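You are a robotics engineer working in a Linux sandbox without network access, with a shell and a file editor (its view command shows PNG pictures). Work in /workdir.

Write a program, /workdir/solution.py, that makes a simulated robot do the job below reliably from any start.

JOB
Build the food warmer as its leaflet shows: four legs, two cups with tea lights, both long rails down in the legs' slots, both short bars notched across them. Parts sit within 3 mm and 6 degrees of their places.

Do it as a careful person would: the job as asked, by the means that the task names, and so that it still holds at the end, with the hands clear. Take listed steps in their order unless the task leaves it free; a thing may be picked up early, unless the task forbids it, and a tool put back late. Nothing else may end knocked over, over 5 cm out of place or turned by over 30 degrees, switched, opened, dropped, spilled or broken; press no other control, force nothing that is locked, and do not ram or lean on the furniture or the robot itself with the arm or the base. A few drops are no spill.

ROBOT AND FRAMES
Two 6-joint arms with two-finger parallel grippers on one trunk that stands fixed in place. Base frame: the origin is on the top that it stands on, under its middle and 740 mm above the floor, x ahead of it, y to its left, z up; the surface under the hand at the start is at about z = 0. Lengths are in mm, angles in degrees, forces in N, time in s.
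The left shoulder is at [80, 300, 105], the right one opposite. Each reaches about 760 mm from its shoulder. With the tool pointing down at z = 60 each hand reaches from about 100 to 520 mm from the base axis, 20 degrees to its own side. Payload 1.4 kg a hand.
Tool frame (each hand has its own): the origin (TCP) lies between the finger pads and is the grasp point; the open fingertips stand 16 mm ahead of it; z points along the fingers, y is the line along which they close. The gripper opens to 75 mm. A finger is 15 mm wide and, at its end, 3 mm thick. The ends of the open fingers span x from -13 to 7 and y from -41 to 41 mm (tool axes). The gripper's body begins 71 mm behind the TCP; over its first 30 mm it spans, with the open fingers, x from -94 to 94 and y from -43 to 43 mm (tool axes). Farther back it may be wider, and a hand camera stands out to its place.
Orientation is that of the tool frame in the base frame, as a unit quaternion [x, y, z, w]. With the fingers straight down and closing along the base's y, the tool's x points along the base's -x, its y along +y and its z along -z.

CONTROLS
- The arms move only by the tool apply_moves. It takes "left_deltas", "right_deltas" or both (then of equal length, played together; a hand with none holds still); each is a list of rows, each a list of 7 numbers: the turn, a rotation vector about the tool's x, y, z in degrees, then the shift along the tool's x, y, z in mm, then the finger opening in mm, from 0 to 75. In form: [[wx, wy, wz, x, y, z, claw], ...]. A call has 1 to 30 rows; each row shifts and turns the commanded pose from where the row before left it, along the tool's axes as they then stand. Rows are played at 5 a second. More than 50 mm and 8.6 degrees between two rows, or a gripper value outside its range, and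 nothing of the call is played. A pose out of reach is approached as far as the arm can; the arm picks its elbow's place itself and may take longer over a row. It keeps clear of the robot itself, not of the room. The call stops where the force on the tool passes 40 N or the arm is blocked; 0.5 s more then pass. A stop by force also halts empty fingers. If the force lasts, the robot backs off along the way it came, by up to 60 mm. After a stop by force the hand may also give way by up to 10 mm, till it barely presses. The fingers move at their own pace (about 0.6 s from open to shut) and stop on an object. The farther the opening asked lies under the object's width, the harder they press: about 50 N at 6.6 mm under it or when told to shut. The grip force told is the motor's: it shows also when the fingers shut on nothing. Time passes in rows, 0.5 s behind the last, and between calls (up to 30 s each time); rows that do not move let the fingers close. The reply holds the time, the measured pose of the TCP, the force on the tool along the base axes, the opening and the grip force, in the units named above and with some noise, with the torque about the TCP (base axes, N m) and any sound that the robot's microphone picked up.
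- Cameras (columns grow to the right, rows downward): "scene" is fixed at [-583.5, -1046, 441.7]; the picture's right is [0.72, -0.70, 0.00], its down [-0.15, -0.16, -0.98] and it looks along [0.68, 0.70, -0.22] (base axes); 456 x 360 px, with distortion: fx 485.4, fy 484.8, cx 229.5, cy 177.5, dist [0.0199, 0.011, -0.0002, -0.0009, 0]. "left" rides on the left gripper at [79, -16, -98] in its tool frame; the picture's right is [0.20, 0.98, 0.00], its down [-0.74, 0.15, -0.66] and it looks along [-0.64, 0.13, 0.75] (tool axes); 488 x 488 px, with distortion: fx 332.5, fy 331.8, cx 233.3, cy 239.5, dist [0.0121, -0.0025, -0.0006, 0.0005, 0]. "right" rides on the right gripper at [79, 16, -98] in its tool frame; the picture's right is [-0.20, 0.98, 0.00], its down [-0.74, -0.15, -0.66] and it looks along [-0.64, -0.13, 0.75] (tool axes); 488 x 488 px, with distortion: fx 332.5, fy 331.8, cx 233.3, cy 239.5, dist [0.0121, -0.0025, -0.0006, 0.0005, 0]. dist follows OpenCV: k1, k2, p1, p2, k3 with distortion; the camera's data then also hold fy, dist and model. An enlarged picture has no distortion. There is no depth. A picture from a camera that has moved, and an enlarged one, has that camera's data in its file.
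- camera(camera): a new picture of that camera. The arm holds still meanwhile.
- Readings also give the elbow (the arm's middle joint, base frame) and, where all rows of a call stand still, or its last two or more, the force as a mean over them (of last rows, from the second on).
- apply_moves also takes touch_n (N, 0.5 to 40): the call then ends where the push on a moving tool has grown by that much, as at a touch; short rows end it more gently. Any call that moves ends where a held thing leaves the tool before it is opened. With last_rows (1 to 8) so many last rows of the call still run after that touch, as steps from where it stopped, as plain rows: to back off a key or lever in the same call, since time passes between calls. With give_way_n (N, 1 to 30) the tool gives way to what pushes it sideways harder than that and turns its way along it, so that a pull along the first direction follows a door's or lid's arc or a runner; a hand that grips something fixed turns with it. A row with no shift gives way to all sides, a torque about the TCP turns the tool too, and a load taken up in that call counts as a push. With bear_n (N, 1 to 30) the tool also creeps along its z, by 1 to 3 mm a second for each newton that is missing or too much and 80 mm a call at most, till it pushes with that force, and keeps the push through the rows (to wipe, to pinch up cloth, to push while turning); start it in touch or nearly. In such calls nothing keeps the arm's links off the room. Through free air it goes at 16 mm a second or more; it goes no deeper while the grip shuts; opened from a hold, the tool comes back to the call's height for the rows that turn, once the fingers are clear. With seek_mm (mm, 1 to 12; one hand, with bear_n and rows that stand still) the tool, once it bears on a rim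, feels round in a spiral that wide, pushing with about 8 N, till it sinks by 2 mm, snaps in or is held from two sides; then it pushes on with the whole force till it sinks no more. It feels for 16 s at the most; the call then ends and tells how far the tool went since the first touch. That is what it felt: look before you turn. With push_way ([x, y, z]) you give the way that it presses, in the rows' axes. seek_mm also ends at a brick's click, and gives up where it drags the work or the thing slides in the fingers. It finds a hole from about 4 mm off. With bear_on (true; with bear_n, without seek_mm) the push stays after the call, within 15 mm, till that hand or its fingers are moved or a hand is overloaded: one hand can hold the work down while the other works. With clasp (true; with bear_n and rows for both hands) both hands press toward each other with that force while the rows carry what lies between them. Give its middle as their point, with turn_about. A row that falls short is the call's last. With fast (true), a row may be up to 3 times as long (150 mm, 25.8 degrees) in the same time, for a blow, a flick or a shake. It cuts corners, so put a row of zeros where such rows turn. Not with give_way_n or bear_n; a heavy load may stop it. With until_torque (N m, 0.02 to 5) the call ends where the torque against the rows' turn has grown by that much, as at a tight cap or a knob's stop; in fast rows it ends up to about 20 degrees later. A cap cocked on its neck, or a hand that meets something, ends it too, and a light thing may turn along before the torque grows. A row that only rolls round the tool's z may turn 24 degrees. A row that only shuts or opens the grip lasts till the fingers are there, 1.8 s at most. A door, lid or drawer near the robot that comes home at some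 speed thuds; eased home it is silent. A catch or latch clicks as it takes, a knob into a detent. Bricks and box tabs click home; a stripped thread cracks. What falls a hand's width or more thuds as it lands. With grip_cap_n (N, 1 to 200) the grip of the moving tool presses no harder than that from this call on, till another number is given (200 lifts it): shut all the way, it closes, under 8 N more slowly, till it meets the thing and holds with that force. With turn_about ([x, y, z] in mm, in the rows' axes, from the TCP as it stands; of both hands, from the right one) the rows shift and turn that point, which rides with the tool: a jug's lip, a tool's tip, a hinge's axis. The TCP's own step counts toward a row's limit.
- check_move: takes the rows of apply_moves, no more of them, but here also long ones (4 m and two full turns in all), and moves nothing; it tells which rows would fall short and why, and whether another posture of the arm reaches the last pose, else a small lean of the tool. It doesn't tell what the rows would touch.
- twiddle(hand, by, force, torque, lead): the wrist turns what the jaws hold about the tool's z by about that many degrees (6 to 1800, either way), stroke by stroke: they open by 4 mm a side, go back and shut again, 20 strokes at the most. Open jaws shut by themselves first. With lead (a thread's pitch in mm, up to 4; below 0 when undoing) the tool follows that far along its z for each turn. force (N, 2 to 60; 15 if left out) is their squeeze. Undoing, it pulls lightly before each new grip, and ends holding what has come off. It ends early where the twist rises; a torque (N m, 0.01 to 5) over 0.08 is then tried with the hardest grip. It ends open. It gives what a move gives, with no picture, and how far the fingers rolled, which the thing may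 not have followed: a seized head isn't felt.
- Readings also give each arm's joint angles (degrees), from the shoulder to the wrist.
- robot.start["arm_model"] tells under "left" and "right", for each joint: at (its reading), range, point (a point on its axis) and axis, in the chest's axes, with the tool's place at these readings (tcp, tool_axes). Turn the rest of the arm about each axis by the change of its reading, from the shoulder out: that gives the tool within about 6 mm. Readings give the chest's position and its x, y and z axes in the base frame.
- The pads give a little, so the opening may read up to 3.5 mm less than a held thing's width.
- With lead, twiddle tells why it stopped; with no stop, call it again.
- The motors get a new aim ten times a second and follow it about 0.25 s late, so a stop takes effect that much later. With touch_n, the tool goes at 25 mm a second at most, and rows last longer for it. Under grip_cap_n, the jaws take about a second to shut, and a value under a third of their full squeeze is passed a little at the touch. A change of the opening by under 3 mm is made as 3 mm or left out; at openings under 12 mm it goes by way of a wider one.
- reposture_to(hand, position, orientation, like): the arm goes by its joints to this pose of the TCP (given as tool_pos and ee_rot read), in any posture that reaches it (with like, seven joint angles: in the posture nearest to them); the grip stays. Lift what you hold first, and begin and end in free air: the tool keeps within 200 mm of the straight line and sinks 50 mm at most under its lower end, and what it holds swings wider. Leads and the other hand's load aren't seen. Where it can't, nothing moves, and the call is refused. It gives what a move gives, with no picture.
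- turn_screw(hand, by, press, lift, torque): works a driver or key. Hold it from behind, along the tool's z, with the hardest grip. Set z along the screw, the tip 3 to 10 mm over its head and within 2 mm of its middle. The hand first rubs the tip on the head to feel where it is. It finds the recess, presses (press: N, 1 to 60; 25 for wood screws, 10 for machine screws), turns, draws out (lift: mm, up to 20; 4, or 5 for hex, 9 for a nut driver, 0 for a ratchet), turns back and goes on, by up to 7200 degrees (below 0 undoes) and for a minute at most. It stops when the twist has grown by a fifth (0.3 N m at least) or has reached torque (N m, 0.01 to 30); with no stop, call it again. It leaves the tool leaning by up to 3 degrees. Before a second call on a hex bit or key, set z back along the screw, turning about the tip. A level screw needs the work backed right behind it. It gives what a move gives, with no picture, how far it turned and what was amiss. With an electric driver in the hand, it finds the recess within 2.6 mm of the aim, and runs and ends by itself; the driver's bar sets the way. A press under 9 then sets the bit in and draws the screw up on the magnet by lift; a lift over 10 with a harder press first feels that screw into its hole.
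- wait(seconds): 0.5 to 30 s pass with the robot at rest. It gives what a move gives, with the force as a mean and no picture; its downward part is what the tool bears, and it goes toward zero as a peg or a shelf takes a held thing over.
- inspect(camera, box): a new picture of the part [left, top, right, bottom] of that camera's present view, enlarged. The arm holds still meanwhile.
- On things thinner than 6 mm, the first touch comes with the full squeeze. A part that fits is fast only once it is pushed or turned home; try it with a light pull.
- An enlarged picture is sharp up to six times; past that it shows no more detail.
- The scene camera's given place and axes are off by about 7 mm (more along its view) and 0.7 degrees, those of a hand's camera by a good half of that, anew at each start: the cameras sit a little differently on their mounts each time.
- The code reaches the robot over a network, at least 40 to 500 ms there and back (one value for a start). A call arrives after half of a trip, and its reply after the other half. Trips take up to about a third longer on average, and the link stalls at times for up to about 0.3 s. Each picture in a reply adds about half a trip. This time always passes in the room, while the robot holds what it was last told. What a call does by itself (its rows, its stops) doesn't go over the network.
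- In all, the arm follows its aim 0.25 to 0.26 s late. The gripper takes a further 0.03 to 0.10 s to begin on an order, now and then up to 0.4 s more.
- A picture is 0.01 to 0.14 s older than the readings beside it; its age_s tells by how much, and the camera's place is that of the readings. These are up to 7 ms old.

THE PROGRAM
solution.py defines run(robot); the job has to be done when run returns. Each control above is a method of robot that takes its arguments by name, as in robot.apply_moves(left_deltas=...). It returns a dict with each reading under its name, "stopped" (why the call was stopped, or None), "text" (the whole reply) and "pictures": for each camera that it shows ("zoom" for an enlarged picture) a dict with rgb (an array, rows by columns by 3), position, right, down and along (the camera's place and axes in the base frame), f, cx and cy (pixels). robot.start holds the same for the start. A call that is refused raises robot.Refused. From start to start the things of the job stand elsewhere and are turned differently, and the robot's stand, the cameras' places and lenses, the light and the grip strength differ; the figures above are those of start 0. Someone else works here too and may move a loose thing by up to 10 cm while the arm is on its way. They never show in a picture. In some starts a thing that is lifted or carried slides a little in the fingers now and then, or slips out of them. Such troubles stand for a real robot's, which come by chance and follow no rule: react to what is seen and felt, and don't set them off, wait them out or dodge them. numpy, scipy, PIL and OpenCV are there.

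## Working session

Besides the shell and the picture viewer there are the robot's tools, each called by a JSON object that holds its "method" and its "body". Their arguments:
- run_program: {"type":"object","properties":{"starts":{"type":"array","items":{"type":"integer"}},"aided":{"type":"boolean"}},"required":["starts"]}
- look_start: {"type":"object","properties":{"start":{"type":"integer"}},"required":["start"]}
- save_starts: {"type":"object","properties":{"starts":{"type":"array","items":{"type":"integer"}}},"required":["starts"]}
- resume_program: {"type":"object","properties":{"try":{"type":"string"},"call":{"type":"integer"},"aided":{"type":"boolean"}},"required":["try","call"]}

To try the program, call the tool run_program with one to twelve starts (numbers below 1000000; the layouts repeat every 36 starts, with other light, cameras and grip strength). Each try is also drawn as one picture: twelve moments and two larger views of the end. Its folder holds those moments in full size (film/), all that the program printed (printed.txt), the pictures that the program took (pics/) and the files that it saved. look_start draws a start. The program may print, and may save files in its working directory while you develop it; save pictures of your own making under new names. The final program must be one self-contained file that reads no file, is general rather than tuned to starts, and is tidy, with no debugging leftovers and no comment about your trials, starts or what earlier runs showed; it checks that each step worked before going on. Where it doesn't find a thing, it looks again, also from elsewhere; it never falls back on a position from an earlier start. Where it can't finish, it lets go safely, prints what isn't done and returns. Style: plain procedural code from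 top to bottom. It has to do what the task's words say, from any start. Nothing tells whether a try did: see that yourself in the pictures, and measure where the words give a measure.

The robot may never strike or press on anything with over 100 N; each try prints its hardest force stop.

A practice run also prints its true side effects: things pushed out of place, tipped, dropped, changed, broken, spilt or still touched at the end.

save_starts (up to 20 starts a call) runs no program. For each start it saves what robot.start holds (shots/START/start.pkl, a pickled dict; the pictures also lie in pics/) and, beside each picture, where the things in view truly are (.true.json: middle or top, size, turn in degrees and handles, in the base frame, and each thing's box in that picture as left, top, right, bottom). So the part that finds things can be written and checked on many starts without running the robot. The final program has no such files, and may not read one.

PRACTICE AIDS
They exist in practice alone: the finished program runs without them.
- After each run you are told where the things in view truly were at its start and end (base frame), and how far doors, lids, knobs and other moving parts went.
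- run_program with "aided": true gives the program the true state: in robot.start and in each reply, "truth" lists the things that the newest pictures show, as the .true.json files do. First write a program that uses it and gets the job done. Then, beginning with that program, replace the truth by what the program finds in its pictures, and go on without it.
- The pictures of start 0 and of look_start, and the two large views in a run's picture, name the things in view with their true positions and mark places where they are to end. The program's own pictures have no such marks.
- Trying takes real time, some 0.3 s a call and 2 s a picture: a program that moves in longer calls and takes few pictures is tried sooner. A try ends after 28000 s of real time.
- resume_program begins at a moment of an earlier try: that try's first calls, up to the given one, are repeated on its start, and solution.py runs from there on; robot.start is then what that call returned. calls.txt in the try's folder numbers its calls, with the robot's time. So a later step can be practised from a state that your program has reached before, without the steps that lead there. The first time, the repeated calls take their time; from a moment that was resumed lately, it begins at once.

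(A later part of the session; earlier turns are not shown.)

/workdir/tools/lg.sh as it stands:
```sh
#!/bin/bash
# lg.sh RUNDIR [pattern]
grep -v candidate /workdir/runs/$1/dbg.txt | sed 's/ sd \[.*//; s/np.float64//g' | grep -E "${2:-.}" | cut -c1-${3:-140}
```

```bash
cd /workdir && tools/lg.sh 040_start139 "TROUBLE|PARTS|sight|jobs|clearing|found|survey" 220 | head -60
```

```text
[ 83  452s] PARTS cup(467,220) e[ 7. -6. -3.] y0 t0 light(282,347) e[ 6. -2. -3.] y0 t0 light(249,407) e[ 7. -1. -1.] y0 t0 leg(478,392) e[ 8. -5. -1.] y1 t0 leg(421,356) e[ 4. -5. -1.] y-1 t0 leg(457,303) e[ 5. -5. -1.]
[ 92  508s] PARTS cup(467,220) e[ 7. -6. -3.] y0 t0 light(282,347) e[ 6. -2. -3.] y0 t0 light(249,407) e[ 7. -1. -1.] y0 t0 leg(478,392) e[ 8. -5. -1.] y1 t0 leg(421,356) e[ 4. -5. -1.] y-1 t0 leg(457,303) e[ 5. -5. -1.]
[117  565s] PARTS cup(467,220) e[ 7. -6. -3.] y0 t0 light(282,347) e[ 6. -2. -3.] y0 t0 light(249,407) e[ 7. -1. -1.] y0 t0 leg(478,392) e[ 8. -5. -1.] y1 t0 leg(421,356) e[ 4. -5. -1.] y-1 t0 leg(457,303) e[ 5. -5. -1.]
[126  623s] PARTS cup(467,220) e[ 7. -6. -3.] y0 t0 light(282,347) e[ 6. -2. -3.] y0 t0 light(249,407) e[ 7. -1. -1.] y0 t0 leg(478,392) e[ 8. -5. -1.] y1 t0 leg(421,356) e[ 4. -5. -1.] y-1 t0 leg(457,303) e[ 5. -5. -1.]
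[151  682s] PARTS cup(467,220) e[ 7. -6. -3.] y0 t0 light(282,347) e[ 6. -2. -3.] y0 t0 light(249,407) e[ 7. -1. -1.] y0 t0 leg(478,392) e[ 8. -5. -1.] y1 t0 leg(421,356) e[ 4. -5. -1.] y-1 t0 leg(457,303) e[ 5. -5. -1.]
[151  683s] jobs cup [('left', 0, (5.1)), ('left', 1, (4.7))]
[155  700s] sight 0.86 cup(465,220) e[ 5. -6.  2.] y0 t0
[159  708s] sight 0.84 cup(464,220) e[ 4. -6.  2.] y0 t0
[193  801s] PARTS cup(339,161) e[ 5. -5.  0.] y0 t0 light(282,347) e[ 6. -2. -3.] y0 t0 light(249,407) e[ 7. -1. -1.] y0 t0 leg(478,392) e[ 8. -5. -1.] y1 t0 leg(421,356) e[ 4. -5. -1.] y-1 t0 leg(457,303) e[ 5. -5. -1.]
[219  856s] PARTS cup(339,161) e[ 5. -5.  0.] y0 t0 light(282,347) e[ 6. -2. -3.] y0 t0 light(249,407) e[ 7. -1. -1.] y0 t0 leg(478,392) e[ 8. -5. -1.] y1 t0 leg(421,356) e[ 4. -5. -1.] y-1 t0 leg(457,303) e[ 5. -5. -1.]
[228  910s] PARTS cup(339,161) e[ 5. -5.  0.] y0 t0 light(282,347) e[ 6. -2. -3.] y0 t0 light(249,407) e[ 7. -1. -1.] y0 t0 leg(478,392) e[ 8. -5. -1.] y1 t0 leg(421,356) e[ 4. -5. -1.] y-1 t0 leg(457,303) e[ 5. -5. -1.]
[253  964s] PARTS cup(339,161) e[ 5. -5.  0.] y0 t0 light(282,347) e[ 6. -2. -3.] y0 t0 light(249,407) e[ 7. -1. -1.] y0 t0 leg(478,392) e[ 8. -5. -1.] y1 t0 leg(421,356) e[ 4. -5. -1.] y-1 t0 leg(457,303) e[ 5. -5. -1.]
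[253  964s] jobs cup []
[253  964s] clearing cup 0
[253  964s] TROUBLE no cup is within reach
[261  987s] PARTS cup(339,161) e[ 5. -5.  0.] y0 t0 light(282,347) e[ 6. -2. -3.] y0 t0 light(249,407) e[ 7. -1. -1.] y0 t0 leg(478,392) e[ 8. -5. -1.] y1 t0 leg(421,356) e[ 4. -5. -1.] y-1 t0 leg(457,303) e[ 5. -5. -1.]
[287 1058s] PARTS cup(339,161) e[ 5. -5.  0.] y0 t0 light(282,347) e[ 6. -2. -3.] y0 t0 light(249,407) e[ 7. -1. -1.] y0 t0 leg(478,392) e[ 8. -5. -1.] y1 t0 leg(421,356) e[ 4. -5. -1.] y-1 t0 leg(457,303) e[ 5. -5. -1.]
[296 1092s] PARTS cup(339,161) e[ 5. -5.  0.] y0 t0 light(282,347) e[ 6. -2. -3.] y0 t0 light(249,407) e[ 7. -1. -1.] y0 t0 leg(478,392) e[ 8. -5. -1.] y1 t0 leg(421,356) e[ 4. -5. -1.] y-1 t0 leg(457,303) e[ 5. -5. -1.]
[321 1177s] PARTS cup(339,161) e[ 5. -5.  0.] y0 t0 light(282,347) e[ 6. -2. -3.] y0 t0 light(249,407) e[ 7. -1. -1.] y0 t0 leg(478,392) e[ 8. -5. -1.] y1 t0 leg(421,356) e[ 4. -5. -1.] y-1 t0 leg(457,303) e[ 5. -5. -1.]
[321 1177s] jobs cup []
[321 1177s] clearing cup 0
[321 1177s] TROUBLE no cup is within reach
[329 1206s] PARTS cup(339,161) e[ 5. -5.  0.] y0 t0 light(282,347) e[ 6. -2. -3.] y0 t0 light(249,407) e[ 7. -1. -1.] y0 t0 leg(478,392) e[ 8. -5. -1.] y1 t0 leg(421,356) e[ 4. -5. -1.] y-1 t0 leg(457,303) e[ 5. -5. -1.]
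[355 1268s] PARTS cup(339,161) e[ 5. -5.  0.] y0 t0 light(282,347) e[ 6. -2. -3.] y0 t0 light(249,407) e[ 7. -1. -1.] y0 t0 leg(478,392) e[ 8. -5. -1.] y1 t0 leg(421,356) e[ 4. -5. -1.] y-1 t0 leg(457,303) e[ 5. -5. -1.]
[363 1324s] PARTS cup(339,161) e[ 5. -5.  0.] y0 t0 light(282,347) e[ 6. -2. -3.] y0 t0 light(249,407) e[ 7. -1. -1.] y0 t0 leg(478,392) e[ 8. -5. -1.] y1 t0 leg(421,356) e[ 4. -5. -1.] y-1 t0 leg(457,303) e[ 5. -5. -1.]
[388 1379s] PARTS cup(339,161) e[ 5. -5.  0.] y0 t0 light(282,347) e[ 6. -2. -3.] y0 t0 light(249,407) e[ 7. -1. -1.] y0 t0 leg(478,392) e[ 8. -5. -1.] y1 t0 leg(421,356) e[ 4. -5. -1.] y-1 t0 leg(457,303) e[ 5. -5. -1.]
[388 1379s] jobs cup []
[388 1379s] clearing cup 0
[388 1379s] TROUBLE no cup is within reach
[396 1418s] PARTS cup(339,161) e[ 5. -5.  0.] y0 t0 light(282,347) e[ 6. -2. -3.] y0 t0 light(249,407) e[ 7. -1. -1.] y0 t0 leg(478,392) e[ 8. -5. -1.] y1 t0 leg(421,356) e[ 4. -5. -1.] y-1 t0 leg(457,303) e[ 5. -5. -1.]
[396 1418s] jobs cup [('left', 1, (4.9))]
[399 1432s] sight 0.86 cup(-8,456) e[2. 0. 3.] y0 t1
[403 1441s] sight 0.87 cup(-8,456) e[ 2. -0.  3.] y0 t1
[429 1540s] jobs light [('left', 2, (6.4)), ('left', 3, (6.1))]
[432 1550s] sight 0.04 light(276,344) e[ 0. -5. -2.] y0 t180
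[432 1550s] TROUBLE a light is no longer where it was
[432 1552s] PARTS cup(338,161) e[ 4. -5.  0.] y0 t0 light(249,407) e[ 7. -1. -1.] y0 t0 leg(478,392) e[ 8. -5. -1.] y1 t0 leg(421,356) e[ 4. -5. -1.] y-1 t0 leg(457,303) e[ 5. -5. -1.] y1 t0 leg(513,339) e[ 7. -5. -1.] y
[457 1643s] PARTS cup(338,161) e[ 4. -5.  0.] y0 t0 light(249,407) e[ 7. -1. -1.] y0 t0 leg(478,392) e[ 8. -5. -1.] y1 t0 leg(421,356) e[ 4. -5. -1.] y-1 t0 leg(457,303) e[ 5. -5. -1.] y1 t0 leg(513,339) e[ 7. -5. -1.] y
[457 1643s] jobs light [('left', 2, (7.0)), ('left', 3, (6.7))]
[460 1686s] sight 0.80 light(247,407) e[ 5. -1.  1.] y0 t1
[464 1699s] sight 0.78 light(246,407) e[ 4. -1.  1.] y0 t1
[485 1759s] jobs light [('left', 3, (6.3))]
[488 1769s] sight 0.83 light(183,324) e[ 3. -3.  1.] y0 t1
[492 1781s] sight 0.80 light(185,324) e[ 5. -3.  1.] y0 t0
[514 1837s] jobs leg [('left', 4, (3.5)), ('left', 5, (3.2)), ('left', 6, (2.8)), ('left', 7, (3.6))]
[517 1853s] sight 0.57 leg(457,303) e[ 5. -5.  3.] y-1 t3
[521 1867s] sight 0.57 leg(457,304) e[ 5. -4.  3.] y-1 t3
[554 1955s] jobs leg [('left', 4, (3.3)), ('left', 5, (3.0)), ('left', 6, (2.8))]
[557 1966s] sight 0.62 leg(424,358) e[ 7. -3. -0.] y-1 t2
[561 1975s] sight 0.58 leg(422,358) e[ 5. -3.  2.] y-1 t3
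[595 2108s] jobs leg [('left', 5, (3.7)), ('left', 6, (2.8))]
[598 2121s] sight 0.63 leg(511,339) e[ 5. -5.  0.] y-1 t0
[602 2129s] sight 0.62 leg(511,339) e[ 5. -5.  0.] y-1 t0
[644 2240s] jobs leg [('left', 6, (2.5))]
[647 2253s] sight 0.58 leg(475,393) e[ 5. -4.  3.] y-1 t3
[651 2259s] sight 0.58 leg(475,393) e[ 5. -4.  3.] y-1 t3
[683 2338s] jobs rail [('left', 8, (3.4)), ('left', 9, (3.4))]
[686 2349s] sight 0.72 rail(330,-73) e[ 3. -8.  0.] y-0 t1
[690 2360s] sight 0.64 rail(330,-73) e[ 3. -8. -0.] y-0 t1
[715 2449s] jobs rail [('left', 8, (22.9))]
```

```bash
cd /workdir && cat src/j_work.py
```

```text
# ---------------------------------------------------------------- taking and putting

# How well a part has to be lined up over a rim, and how far it can be off once it sits: along and about x, y and z.
LEEWAY = dict(cup=(0.6, 0.6, 2, 2, 2, 20), light=(0.8, 0.8, 2, 2.5, 2.5, 20), leg=(0.6, 0.6, 2, 1.5, 1.5, 1.7),
              rail=(1.4, 0.7, 2, 2, 0.8, 0.4), bar=(1, 1, 2, 2, 1.2, 0.8))
PLAY = dict(cup=(0.6, 0.6, 0.3, 0.3, 0.3, 0.1), light=(1.2, 1.2, 0.3, 0.3, 0.3, 0.1), leg=(0.4, 0.4, 0.15, 0.2, 0.2, 1),
            rail=(0.8, 0.5, 0.2, 2, 0.1, 0.3), bar=(0.8, 0.8, 0.2, 2, 0.15, 0.5))
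GRIP = dict(cup=25, light=15, leg=200, rail=200, bar=200)
HOVER, UP, PATIENCE = 4.5, np.array([0, 0, 1.0]), 30
# How a part that stands on a rim is rubbed about: along x, along y and about z.
RUBS = {kind: [(0, 0, 0), (2.5, 0, spin), (-2.5, 0, -spin), (0, 2.5, spin), (0, -2.5, -spin)]
        for kind, spin in dict(cup=0, light=0, leg=4).items()}
RUBS["rail"] = RUBS["bar"] = [(0, 0, 0), (3.5, 0, 0), (-3.5, 0, 0)] + [(0, 2.5 * y, 1.6 * spin) for y, spin in CORNERS]


def line_up(hand, tool, leeway, tries=16):
    """Settles the tool at a pose, judged by the error at its pads."""
    goal = readings_for(hand, tool)
    settle(hand, goal, slopes_of(hand, goal, shift(*PAD)) / np.c_[[2, 1.2, 1.5, 1.5, 3, 1.5]] / leeway, tries)


def approach(hand, part, grasp, opening, way=UP):
    """Brings a hand over a part and measures that from near by. Tells whether it lies as was planned for."""
    kind, planned = part["kind"], part["pose"]
    tool = planned @ grasp
    state["tried"].append((hand, readings_for(hand, tool)))
    over = middle(kind, planned) @ way + min(extent(kind, way @ planned[:3, :3]), SIZE[kind][2] + 25) / 2 + 10
    over -= (at(tool, hand_balls(hand, opening)[BODY_BALLS:, :3]) @ way).min()
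    stands = [shift(*way * (max(over + back * tool[:3, 2] @ way, 0) + up)) @ tool @ shift(0, 0, -back)
              for up in (0, 30) for back in (70, 45, 20)]
    joints = readings_for(hand, np.array(stands))
    gaps = clearance(hand, joints, hand_balls(hand, 75), obstacles(hand, part))[0]
    merits = np.minimum(gaps, 12) + 3 * np.minimum(joint_room(joints), 0) - trunk_costs(hand, joints, 75)
    travel(hand, limited(joints[merits.argmax()]), 75)
    for spread in (8, 2):
        sight(hand, part, spread)
        change = untwist(inv(planned) @ part["pose"])
        if norm(change[:3]) > 35 or norm(change[3:]) > 15:
            return False
        if spread == 8:
            play(hand, [], claw=opening, rest=4)
            glide(hand, shift(*over * way) @ part["pose"] @ grasp)
    line_up(hand, shift(*over * way) @ part["pose"] @ grasp, 2)
    return True


def take(hand, part, grasp):
    """Picks a part up, or takes it from the other hand."""
    kind, offered = part["kind"], OTHER[hand] in state["held"]
    width, way = extent(kind, grasp[:3, 1]), part["pose"][:3, 2] if offered else UP
    if not approach(hand, part, grasp, width + (SPARE if offered else spare_for(part["pose"])), way):
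        return
    tool = part["pose"] @ grasp
    glide(hand, shift(*way) @ tool, 6)
    if (at(true_pose(hand), PAD) - at(tool, PAD)) @ way < 9:
        line_up(hand, tool, 1, 4)
    if norm(at(true_pose(hand), PAD) - at(tool, PAD)) > 5:
        glide(hand, shift(*way * 40) @ true_pose(hand), 6, free=False)
        forget(part)
        state["blocked"].append(tool[:3, 3])
        raise RuntimeError(f"something is in the way to a {kind}")
    relax(hand, claw=0, rest=6, grip_cap_n=GRIP[kind])
    dbg.say("gripped", kind, state["opening"][hand])  #DBG
    if not (2 if part["meant_for"] is None else width - 4) < state["opening"][hand] < width + 2.5:
        withdraw(hand, max(width, state["opening"][hand]), way * 40)
        forget(part)
        raise RuntimeError(f"the fingers missed a {kind}")
    state["held"] = {hand: part}
    part.update(in_hand=inv(grasp), grasp=grasp, width=min(width, state["opening"][hand] + 2), bias=np.zeros(3), tries=0)
    if not offered:
        part["origin"] = part["pose"]
        glide(hand, shift(0, 0, 35) @ true_pose(hand), 4, free=False)


def holds(hand):
    return -4 < state["opening"][hand] - state["held"][hand]["width"] < 2.5


def relax(hand, **options):
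    """Takes the push out of an arm without moving it."""
    play(hand, state["joints"][hand] + sag_and_drag(hand, angles(hand)[None])[0], **options)


def withdraw(hand, width, way):
    """Opens the fingers a little and draws them away."""
    relax(hand, rest=1)
    play(hand, [], claw=width + 12, rest=4)
    glide(hand, shift(*way) @ true_pose(hand), 6, free=False)


def let_go(hand):
    part = state["held"][hand]
    part["pose"] = pose_of(part)
    del state["held"][hand]
    withdraw(hand, part["width"], UP * (50 if part["kind"] == "leg" else 30))


def put_down(hand):
    """Lets go of a part at a free spot of the table: upright, or as it lay, or failing that as it hangs in the fingers.
    Then it has to be found anew."""
    part, blocks = state["held"][hand], obstacles(hand)
    kind, tool = part["kind"], inv(part["in_hand"])
    x, y, yaw = state["random"].uniform((150, state["stretch"][0], 0), (470, state["stretch"][1], 360), (600, 3)).T
    rests, hanging = [np.eye(4)] * (part["meant_for"] is not None) + [part["origin"]], grasp(np.eye(4), 10) @ part["in_hand"]
    for least, rest in [*itertools.product((70, 40, 20), rests), (40, hanging), (10, hanging)]:
        low = min(lowest(kind, rest), at(rest @ tool, hand_balls(hand, part["width"])[:, :3])[:, 2].min())
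        spots = shift(x, y, -low) @ turn(2, yaw) @ shift(*-middle(kind, rest)[:2], 0) @ rest
        points = at(spots, part_balls(kind, np.eye(4))[:, :3])
        spots = spots[np.min([distance(points, other).min(1) for other in blocks], 0) > least]
        costs, poses = reach_costs(hand, spots, tool[None], part["width"] + 12, blocks, slack=3) if len(spots) else ([np.inf], None)
        if costs[0] < np.inf:
            dbg.say("PUT DOWN", kind, costs[0], untwist(poses[0]))  #DBG
            travel(hand, raised(hand, limited(readings_for(hand, poses[0] @ tool)), [45])[0])
            glide(hand, poses[0] @ tool, 4, free=False)
            let_go(hand)
            return forget(part)
    raise RuntimeError(f"there is no place to put a {kind} down")


def hand_over(giver, places):
    """Passes the held part to the other hand, which takes it the right way up."""
    part, taker = state["held"][giver], OTHER[giver]
    park(taker)
    _, joints, grasp = hand_over_plan(giver, part, part["in_hand"], taker_wishes(taker, part, places))
    if joints is None:
        put_down(giver)
        raise RuntimeError(f"a {part['kind']} cannot be brought to its place as it was held")
    travel(giver, joints)
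    see_held(giver, look_at(giver, part["kind"], pose_of(part)))
    part["pose"], width = pose_of(part), part["width"]
    attempt(take, taker, part, grasp)
    empty = giver if taker in state["held"] else taker
    if empty == giver:
        withdraw(giver, width, -60 * true_pose(giver)[:3, 2])
    else:
        glide(taker, true_pose(taker) @ shift(0, 0, -50), 6, free=False)
    park(empty)


def height_over(hand, seat):
    """How far the higher end of the held part is above its seat."""
    part = state["held"][hand]
    reach = 0.8 * SIZE[part["kind"]][0]
    return at(inv(seat) @ pose_of(part), [(reach, 0, 0), (-reach, 0, 0)])[:, 2].max()


def is_down(hand, seat, allowance=0):
    """Whether the held part has passed its last rim. Its middle is measured better than its ends."""
    part = state["held"][hand]
    return height_over(hand, seat) < 6 and (inv(seat) @ pose_of(part))[2, 3] < GATES[part["kind"]][-1] - 2 + allowance


def stroke_model(hand, seat, gate):
    """The joint angles from which the shoulder alone would swing the held part into a gate, and the weights of their errors."""
    part = state["held"][hand]
    goal = readings_for(hand, seat @ shift(0, 0, gate) @ inv(part["in_hand"]))
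    slopes = slopes_of(hand, goal, part["in_hand"])
    shoulder = np.eye(6)[1] / slopes[2, 1]
    weights = slopes - np.outer((slopes @ shoulder) * (1, 1, 0, 1, 1, 1), slopes[2])
    return goal + HOVER * shoulder, weights / np.array(LEEWAY[part["kind"]])[:, None], shoulder


def pass_gate(hand, base, seat, gate):
    """Lines the held part up over a rim and swings it in. Gives the base's pose as last measured, or None if it would not line up."""
    goal, weights, shoulder = stroke_model(hand, base @ seat, gate)
    for _ in range(4):
        if norm(weights @ (angles(hand) - goal)) > 7 and gate == GATES[state["held"][hand]["kind"]][0]:
            glide(hand, true_pose(hand, goal + 13 * shoulder), 6)
            settle(hand, goal + 10 * shoulder, weights / 3.5, 5)
        settle(hand, goal, weights)
        base = measure(hand)
        goal, weights, shoulder = stroke_model(hand, base @ seat, gate)
        dbg.say("hover", weights @ (angles(hand) - goal))  #DBG
        if norm(weights @ (angles(hand) - goal)) < 1.6:
            break
    if norm(weights @ (angles(hand) - goal)) > 4:
        return None
    for push in (3, 6):
        if height_over(hand, base @ seat) > gate - 2:
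            lead(hand, [angles(hand) - (height_over(hand, base @ seat) - gate + push) * shoulder], free=False)
            dbg.say("stroke", untwist(inv(base @ seat) @ pose_of(state["held"][hand])))  #DBG
    return base


def lower(hand, seat):
    """Leads the held part down to its seat, and rubs it about where it comes to a stand too high."""
    part = state["held"][hand]
    height, end, rubs, stands = height_over(hand, seat), LET_GO[part["kind"]], RUBS[part["kind"]], 0
    while height > end + 1 and stands < (1 if is_down(hand, seat) else len(rubs)):
        x, y, spin = rubs[stands]
        glide(hand, seat @ shift(x, y, max(height - 8, end - 3)) @ turn(2, spin) @ inv(part["in_hand"]), 3, free=False)
        height, last = height_over(hand, seat), height
        stands = 0 if height < last - 2 else stands + 1
        dbg.say("down", stands, untwist(inv(seat) @ pose_of(part)))  #DBG


def seat_for(hand, place):
    """The pose on the base in which a hand can bring its part to a place, or None."""
    part = state["held"][hand]
    costs, seats = place_costs(hand, part, place, inv(part["in_hand"])[None], slack=3)
    return inv(base_pose()) @ seats[0] if costs[0] < np.inf else None


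def put(hand, place):
    """Sets the held part into its place and checks that it sits."""
    part = state["held"][hand]
    kind, seat, gate = part["kind"], seat_for(hand, place), GATES[part["kind"]][0]
    park(OTHER[hand])
    entry = limited(readings_for(hand, base_pose() @ seat @ shift(0, 0, gate) @ inv(part["in_hand"])))
    state["tried"].append((hand, entry))
    travel(hand, raised(hand, entry, [70 if kind == "leg" else 40])[0])
    if landmarks_seen(hand, true_pose(hand)) < 2:
        see_held(hand, look_at(hand, kind, pose_of(part)))
        if seat_for(hand, place) is None:
            return
        glide(hand, base_pose() @ seat @ shift(0, 0, gate + 20) @ inv(part["in_hand"]))
    state["doubts"][36:, 36:] += np.diag([0.5, 0.5, 0.2]) ** 2
    base = measure(hand)
    for tried in range(4):
        if seat_for(hand, place) is None:
            return
        base = pass_gate(hand, base, seat, gate)
        if base is None:
            break
        lower(hand, base @ seat)
        base = measure(hand)
        height = height_over(hand, base @ seat)
        dbg.say("PASSED", kind, gate, "height", height, untwist(inv(base @ seat) @ pose_of(part)))  #DBG
        if norm((inv(base @ seat) @ pose_of(part))[:2, 3]) > max(4.5, gate / 3):
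            break
        if is_down(hand, base @ seat, tried / 2):
            let_go(hand)
            glide(hand, true_pose(hand) @ shift(0, 0, -25), claw=75, free=False)
            return check(hand, part, place)
        gate = min(GATES[kind], key=lambda gate: abs(gate - height))
        if abs(gate - height) < 4 and gate > 5:
            # It stands on the rim, which tells how far it was misjudged along the line of sight.
            ray = true_pose(hand)[:3, :3] @ (part["in_hand"][:3, 3] - state["mount"][hand][:3, 3])
            correction = 0.7 * (gate - height) * ray / min(ray[2], -0.6 * norm(ray)) @ true_pose(hand)[:3, :3]
            part.update(bias=part["bias"] + correction, in_hand=shift(*correction) @ part["in_hand"])
        glide(hand, shift(0, 0, gate + HOVER - height) @ true_pose(hand), 3, free=False)
    raise RuntimeError(f"a {kind} does not go in")


def sits(kind, pose, seat, eye):
    """Whether a pose is that of the seat, allowing for an error along the line of sight."""
    offset = min(inv(seat) @ pose @ SYMMETRY[kind], key=lambda offset: norm(untwist(offset)[3:]))
    ends = np.array([(x * SIZE[kind][0], 0, SIZE[kind][2]) for x in (0.7, -0.7)])
    seen = at(offset, ends)
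    rays = unit(seen - at(inv(seat), eye))
    depths = (ends - seen)[:, 2:] / rays[:, 2:]
    return np.abs(depths).max() < 7 and np.abs(seen + depths * rays - ends).max() < 2.7 and norm(untwist(offset)[3:]) < 6


def judge(views, part, place):
    """The pose on the base of a part that sits in this place. If it does not, gives None and measures it as loose."""
    kind, nominal = PLACES[place]
    base = see_base(views, placed(SHAPES[kind][1], base_pose() @ nominal))
    if base is None:
        return None
    seat, others = base @ seat_of(place), solids_near(at(base, nominal[:3, 3]), part)
    bound, _, bound_share = fit(views, SHAPES[kind], [seat], doubt(PLAY[kind]), others)
    guesses = [seat @ shift(0, 0, gate) for gate in GATES[kind]] + list(seat @ ALIKE[kind]) + [part["pose"]]
    free, _, share = fit(views, SHAPES[kind], guesses, doubt((2, 2, 2, 3, 2, 0.1 if SIZE[kind][3] else 2)), others)
    off = untwist(inv(base @ nominal) @ bound)
    dbg.say("CHECK", kind, bound_share, off, "free", share, untwist(inv(base @ nominal) @ free))  #DBG
    if max(share, bound_share) > 0.5 and sits(kind, bound if bound_share > share - 0.02 else free, seat, views[0]["pose"][:3, 3]):
        return nominal @ twist(off * (1, 1, 0, kind in ("rail", "bar"), 0, not SIZE[kind][3]))
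    if share > part["share"]:
        part.update(pose=free, share=share)


def check(hand, part, place):
    """Looks whether a part sits in its place, from the side if it is flat or in doubt. Then it counts as part of the warmer."""
    kind, nominal = PLACES[place]
    target, part["share"] = base_pose() @ nominal, 0
    postures = viewpoints(hand, middle(kind, target), 170, 300, 2, floor=60, across=target[:3, 0])
    for joints in [None] * (kind not in ("rail", "bar") or not postures) + postures:
        if joints is not None:
            travel(hand, joints)
        on_base = judge(look_at(hand, kind, target), part, place)
        if on_base is not None:
            return part.update(place=place, on_base=on_base)
    if part["share"] < 0.55:
        forget(part)
    raise RuntimeError(f"a {kind} does not sit in its place")


def open_places():
    """The places of the first kind of part that is not complete."""
    places = [place for place in range(len(PLACES)) if all(part["place"] != place for part in on_warmer())]
    return [place for place in places if PLACES[place][0] == PLACES[places[0]][0]]


def bring(hand, places):
    """Takes the held part to the place it was meant for or to another, passes it on, or puts it back for a new grip."""
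    part = state["held"][hand]
    part["tries"] += 1
    if part["tries"] > 3 or part["meant_for"] is None:
        return put_down(hand)
    for place in sorted(places, key=lambda place: place != part["meant_for"]):
        if part["meant_for"] != OTHER[hand] and seat_for(hand, place) is not None:
            return put(hand, place)
    hand_over(hand, places)


def after_slip(hand, places):
    """Looks whether a part that left the fingers has dropped into its place. Otherwise it has to be found anew.
    One that has only turned between the fingers is put down."""
    part = state["held"][hand]
    relax(hand, rest=6)
    if state["opening"][hand] > 2.5:
        return part.update(width=state["opening"][hand] + 1.5, meant_for=None)
    part["pose"] = pose_of(part)
    del state["held"][hand]
    park(hand)
    target = middle(part["kind"], part["pose"])
    for place in places:
        if norm((target - at(base_pose(), PLACES[place][1][:3, 3]))[:2]) < 25:
            for joints in viewpoints(hand, target, 170, 350, 1, floor=60):
                travel(hand, joints, 75)
                return check(hand, part, place)
    forget(part)


def next_step(places):
    kind = PLACES[places[0]][0]
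    for hand in state["held"]:
        if not holds(hand):
            return after_slip(hand, places)
    for hand in list(state["adrift"]):
        park(hand)
    if "base" in state["last_seen"]:
        return look_for("base")
    for hand in state["held"]:
        return bring(hand, places)
    if missing(kind):
        look_for(kind)
    job = choose_job(places) or clearing_job(kind)
    if not job:
        for part in loose(kind):
            forget(part)
        raise RuntimeError(f"no {kind} is within reach")
    part, hand, part["pose"], grasp, part["meant_for"] = job
    park(OTHER[hand])
    take(hand, part, grasp)


def attempt(step, *arguments):
    """Runs a step and tells whether it went through. Any trouble is printed."""
    try:
        step(*arguments)
    except (RuntimeError, state["robot"].Refused) as trouble:
        print(trouble)
        dbg.say("TROUBLE", trouble)  #DBG
        return False
    return True


def work():
    steps = 0
    while open_places() and steps < PATIENCE:
        dbg.checkpoint()  #DBG
        done = len(on_warmer())
        attempt(next_step, open_places())
        steps += 1
        if len(on_warmer()) > done:
            steps, state["tried"], state["blocked"] = 0, [], []
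    for hand in SIDE:
        if hand in state["held"]:
            attempt(put_down, hand)
        if hand in state["held"]:
            attempt(let_go, hand)
        attempt(park, hand)


def run(robot):
    begin(robot)
    if any(attempt(survey, openings) for openings in ((75, 75, 10), (10, 75, 75), (75, 10, 75))):
        work()
    left_over = [kind for place, (kind, _) in enumerate(PLACES) if all(part["place"] != place for part in on_warmer())]
    print("Not in place: " + ", ".join(left_over) if left_over else "The food warmer is built.")
```

```bash
cd /workdir && grep -v candidate runs/040_start139/dbg.txt | grep PARTS | sed -n '1,20p' | grep -oE "^\[[^]]*\]|cup\([^)]*\) [^y]*y[-0-9]* t[0-9]*" | tr '\n' ' ' | sed 's/\[ *\([0-9]* *[0-9]*s\]\)/\n[\1/g'; echo; cat src/i_look.py
```

```text
[83  452s] cup(467,220) e[ 7. -6. -3.] y0 t0 
[92  508s] cup(467,220) e[ 7. -6. -3.] y0 t0 
[117  565s] cup(467,220) e[ 7. -6. -3.] y0 t0 
[126  623s] cup(467,220) e[ 7. -6. -3.] y0 t0 
[151  682s] cup(467,220) e[ 7. -6. -3.] y0 t0 
[193  801s] cup(339,161) e[ 5. -5.  0.] y0 t0 
[219  856s] cup(339,161) e[ 5. -5.  0.] y0 t0 
[228  910s] cup(339,161) e[ 5. -5.  0.] y0 t0 
[253  964s] cup(339,161) e[ 5. -5.  0.] y0 t0 
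[261  987s] cup(339,161) e[ 5. -5.  0.] y0 t0 
[287 1058s] cup(339,161) e[ 5. -5.  0.] y0 t0 
[296 1092s] cup(339,161) e[ 5. -5.  0.] y0 t0 
[321 1177s] cup(339,161) e[ 5. -5.  0.] y0 t0 
[329 1206s] cup(339,161) e[ 5. -5.  0.] y0 t0 
[355 1268s] cup(339,161) e[ 5. -5.  0.] y0 t0 
[363 1324s] cup(339,161) e[ 5. -5.  0.] y0 t0 
[388 1379s] cup(339,161) e[ 5. -5.  0.] y0 t0 
[396 1418s] cup(339,161) e[ 5. -5.  0.] y0 t0 cup(-14,463) e[-4.  7. -7.] y0 t0 
[432 1552s] cup(338,161) e[ 4. -5.  0.] y0 t0 cup(260,168) e[ 5. -5.  0.] y0 t0 
[457 1643s] cup(338,161) e[ 4. -5.  0.] y0 t0 cup(260,168) e[ 5. -5.  0.] y0 t0 


# ---------------------------------------------------------------- looking

FOLDED, STRETCHED = (-36, 8, 81, -24, -108), (-12, -18, 76, -36, -108)
SWEEP = [(swing, *STRETCHED) for swing in (-25, 5, 35, 65, 95)] + [(swing, *FOLDED) for swing in (125, 90, 55, 20, -15, -48)]
# Poses in which a part may be taken for what it seemed to be.
ALIKE = {kind: [np.eye(4), shift(0, 0, SIZE[kind][2]) @ turn(0, 180)] for kind in GATES}
ALIKE["leg"] += [pose @ turn(2, 90) for pose in ALIKE["leg"]]
# The share of its edges by which a part is known.
ENOUGH = dict(cup=0.42, light=0.3, leg=0.4, rail=0.42, bar=0.42)
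# How far a rack reaches around a part that stands in it.
RACKS = dict(leg=(24, 24, 28), rail=(40, 60, 8), bar=(40, 60, 8))


def mirrored(hand, joints):
    return np.array(joints, float) * (1 if hand == "left" else np.array([-1, 1, 1, 1, -1, -1]))


def rise(hand):
    """Lifts a hand straight up out of unknown surroundings, and parks it."""
    play(hand, raised(hand, angles(hand), np.arange(20, max(290 - true_pose(hand)[2, 3], 21), 30)))
    play(hand, [parked(hand)])
    anchor(hand)


def sweep(hand, openings):
    """Pictures from high above of all that lies around an arm. The fingers hide other spots as their opening changes."""
    park(hand)
    views = []
    for posture, claw in zip(SWEEP, itertools.cycle(openings)):
        play(hand, [mirrored(hand, posture)], None if hand in state["held"] else claw, rest=3)
        views.append(photo(hand))
    play(hand, [parked(hand)])
    return views


def on_warmer():
    return [part for part in state["parts"] if "place" in part]


def warmer_shape(apart_from=None):
    """The shape of the base with all that sits in it."""
    edges, solids = [SHAPES["base"][0]], list(SHAPES["base"][1])
    for part in on_warmer():
        if part is not apart_from:
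            own, pose = SHAPES[part["kind"]][0], part["on_base"]
            edges.append(np.c_[at(pose, own[:, :3]), at(pose, own[:, 3:6]), own[:, 6], own[:, 7:] @ pose[:3, :3].T])
            solids += placed(SHAPES[part["kind"]][1], pose)
    return np.concatenate(edges), solids


def solids_near(point, apart_from=None):
    """The solids of base, parts and holding fingers that may hide something at this point."""
    near = [(part["kind"], pose_of(part)) for part in state["parts"] if part is not apart_from] + [("base", base_pose())]
    solids = [solid for kind, pose in near if distance(point, part_block(kind, pose)) < 130 for solid in placed(SHAPES[kind][1], pose)]
    return solids + [solid for hand in state["held"] for solid in placed(finger_shape(state["opening"][hand])[1], true_pose(hand))]


def see_base(views, others=(), apart_from=None):
    """Where the base lies as judged from the arm's present posture, or None. The calibration learns from it."""
    fits = []
    for widening in (1, 9):
        fits.append(fit(views, warmer_shape(apart_from), [base_pose()], widening * base_doubt(views[0]), others))
        if fits[0][2] > 0.55:
            break
    seen, covariance, share = max(fits, key=lambda result: result[2])
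    if share < 0.35:
        return None
    in_camera = inv(views[0]["pose"]) @ seen
    learn_from_base(views[0], seen, covariance)
    return [locate_view(view) for view in views][0]["pose"] @ in_camera


def find_base(views):
    """Looks for the base anywhere in these views, and tells whether it was found."""
    before = state["errors"][36:].copy(), state["doubts"].copy()
    for _, patch in patches(from_above(views, (DARK, GREY), (13,)), 112, 80)[:4]:
        state["errors"][36:] = *patch[:2, 3], before[0][2] + (yaw_of(patch) - before[0][2] + 90) % 180 - 90
        state["doubts"][36:], state["doubts"][:, 36:] = 0, 0
        state["doubts"][36:, 36:] = np.diag([15, 15, 4]) ** 2
        if any(see_base([view]) is not None for view in best_views(views, "base", base_pose())[:3]):
            return True
    state["errors"][36:], state["doubts"] = before
    return False


def look_from(hand, postures):
    views = []
    for joints in postures:
        travel(hand, joints)
        views.append(photo(hand))
    return views


def calibrate(hand, views):
    """Learns an arm's errors from the base, seen in the given views and from further postures."""
    for view in best_views(views, "base", base_pose())[:4]:
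        see_base([locate_view(view)])
    target = base_pose()[:3, 3]
    for joints in viewpoints(hand, target, 240, 480, 6, floor=150) or viewpoints(hand, target, 480, 700, 4, floor=150):
        views += look_from(hand, [joints])
        see_base(views[-1:])
    park(hand)


def survey(openings):
    """Calibrates both arms and finds the base, the parts and what else stands around."""
    for hand in SIDE:
        rise(hand)
    views = {hand: sweep(hand, openings) for hand in SIDE}
    for hand in SIDE:
        calibrate_mount(hand, [view for view in views[hand] if view["opening"] > 70])
        views[hand] = [locate_view(view) for view in views[hand]]
    if not any(find_base(views[hand]) for hand in SIDE) and not look_for("base"):
        raise RuntimeError("the base was not found")
    state["fixtures"] = leaflet_blocks(views["left"] + views["right"])
    for hand in SIDE:
        calibrate(hand, views[hand])
    views = [locate_view(view) for hand in SIDE for view in views[hand]]
    for kind in GATES:
        find(kind, views, base_pose()[:3, 3], strays=False)
    dbg.parts()  #DBG
    state["racks"] = [block(shift(*part["pose"][:2, 3], 0) @ turn(2, yaw_of(part["pose"])), *RACKS[kind])
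                      for kind in RACKS for part in loose(kind) if tilt_of(part["pose"]) < 20 and (kind == "leg" or part["pose"][2, 3] > 4)]
    # The work keeps to the stretch of the table that the kit lies on. Other things stand to the right of it.
    things = [(part["kind"], part["pose"]) for part in state["parts"]] + [("base", base_pose())]
    ends = np.array([at(pose, (x * SIZE[kind][0], 0, 0))[1] for kind, pose in things for x in (1, -1)])
    state["stretch"] = ends.min(), ends.max()
    state["fixtures"] = leaflet_blocks(views) + [block(shift(500, ends.min() - 365, 0), 170, 300, 215),
                                                 block(shift(300, ends.min() - 365, 0), 100, 300, 80)]
    dbg.keep(views)  #DBG


def seen_points(view, kind, pose):
    return at(pose, edge_points(view, SHAPES[kind], pose, view["gripper"], 4)[0])


def look_at(hand, kind, pose):
    """A picture, and an enlarged one of the part at this pose and of what lies just under it."""
    view = photo(hand)
    points = seen_points(view, kind, pose)
    return [view] + ([close_up(view, np.r_[points, points - (0, 0, 10)], 16)] if len(points) else [])


def lengthwise(kind, pose, step):
    """Guesses along a long part, since a fit does not slide far that way."""
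    return list(pose @ shift(step * np.array([0, -1, 1, -2, 2, -3, 3] if SIZE[kind][0] > 50 else [0]), 0, 0))


def sight(hand, part, spread):
    """Measures a loose part that should be in sight, within about so many mm of where it was.
    A slim part is taken not to have got onto its head, and a thin one not to lean by itself."""
    kind, pose = part["kind"], part["pose"]
    others, guesses = solids_near(middle(kind, pose), part), lengthwise(kind, pose, 2 + spread / 3)
    view = photo(hand)
    yaw = 0.1 if SIZE[kind][3] else spread * min(30 / SIZE[kind][0], 1)
    roll = 0.4 if kind in ("rail", "bar") and tilt_of(pose) < 10 else 1.5
    frame = inv(pose) @ shift(*middle(kind, pose)) @ turn(2, yaw_of(pose) if kind in ("rail", "bar") else 0)
    covariance = doubt((spread / len(guesses) ** 0.5, spread, spread / 2, roll, 1.5, yaw), frame)
    pose, _, share = fit([view], SHAPES[kind], guesses, covariance, others)
    points = seen_points(view, kind, pose)
    if len(points):
        guesses = [pose] + [alike for alike in pose @ np.array(ALIKE[kind][1:]) if SIZE[kind][3] or tilt_of(alike) < 140]
        covariance = doubt((1.5, 1.5, 2, roll, 1.5, min(yaw, 3)), frame)
        pose, _, share = fit([view, close_up(view, points)], SHAPES[kind], guesses, covariance, others)
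    dbg.say("sight", share, dbg.off(kind, pose))  #DBG
    if share < ENOUGH[kind]:
        forget(part)
        raise RuntimeError(f"a {kind} is no longer where it was")
    part["pose"] = pose


def forget(part):
    """Drops a part from the list unless it is held, and remembers where to look for it."""
    if all(part is not held for held in state["held"].values()):
        state["last_seen"][part["kind"]] = middle(part["kind"], part["pose"])
        state["given_up"].append((part["kind"], middle(part["kind"], part["pose"])))
        state["parts"] = [other for other in state["parts"] if other is not part]


def see_held(hand, views):
    """Measures how the part lies in the hand. It can only have slid and turned between the pads."""
    part = state["held"][hand]
    kind, tool = part["kind"], views[0]["tool"]
    views = [dict(view, pose=views[0]["pose"], gripper=views[0]["gripper"]) for view in views]
    pads, gripped = tool @ shift(*PAD), shift(*-PAD) @ inv(part["grasp"])
    x, _, z, _, angle, _ = untwist(shift(*-PAD - part["bias"]) @ part["in_hand"] @ inv(gripped))
    slid, others = shift(x, 0, z) @ turn(1, angle) @ gripped, solids_near(tool[:3, 3], part)
    covariance = doubt((1.5, 0.3, 1.5, 0.4, 2, 0.4), inv(slid))
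    pose, _, share = fit(views, HELD_SHAPES[kind], [pads @ slid], covariance, others)
    if share < 0.68:
        down = -pads[2, :3] * (1, 0, 1)
        guesses = [pads @ shift(*way * down) @ turn(1, angle) @ slid for way in (0, 12, 24) for angle in (0, -18, 18)]
        moved, _, moved_share = fit(views, HELD_SHAPES[kind], guesses, doubt((4, 0.3, 5, 0.4, 8, 0.4), inv(slid)), others)
        if moved_share > share + 0.04:
            pose, share = moved, moved_share
            dbg.say("SLID", kind, share, untwist(inv(pads) @ pose @ inv(gripped)))  #DBG
    if kind in ENDS:
        moved, _, ends_share = fit(views, ENDS[kind], lengthwise(kind, pose, 4), doubt((2, 0.2, 0.3, 0.1, 0.2, 0.1)), others)
        if norm(moved[:3, 3] - pose[:3, 3]) > 2:
            moved, _, moved_share = fit(views, HELD_SHAPES[kind], [moved], covariance, others)
            dbg.say("ENDS", kind, ends_share, share, moved_share, untwist(inv(pose) @ moved))  #DBG
            if ends_share > 0.55 or moved_share > share + 0.04:
                pose, share = moved, moved_share
    if share < 0.45:
        raise RuntimeError(f"the {kind} has moved in the hand")
    part["in_hand"] = shift(*part["bias"]) @ inv(tool) @ pose


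def measure(hand):
    """Measures the held part, and gives the pose of the base under it."""
    part = state["held"][hand]
    for _ in range(2):
        views = look_at(hand, part["kind"], pose_of(part))
        see_held(hand, views)
        base = see_base(views, placed(SHAPES[part["kind"]][1], pose_of(part)))
        if base is not None:
            return base
    state["last_seen"]["base"] = base_pose()[:3, 3]
    raise RuntimeError("the base is no longer where it was")


def look_for(kind):
    """Looks for a thing around where it was last seen, and then everywhere. Tells whether it was found."""
    spot = state["last_seen"].pop(kind, base_pose()[:3, 3]) * (1, 1, 0)
    views = []
    for hand, everywhere in itertools.product(sorted(SIDE, key=lambda hand: -SIDE[hand] * spot[1]), (False, True)):
        park(OTHER[hand])
        views += sweep(hand, (10, 75, 75)) if everywhere else look_from(hand, viewpoints(hand, spot, 240, 450, 4, floor=150))
        dbg.looked(kind, views, spot)  #DBG
        if kind != "base":
            find(kind, [locate_view(view) for view in views], spot, strays=True)
            dbg.parts()  #DBG
        if views and (find_base(views) if kind == "base" else not missing(kind)):
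            return True
    return False
```

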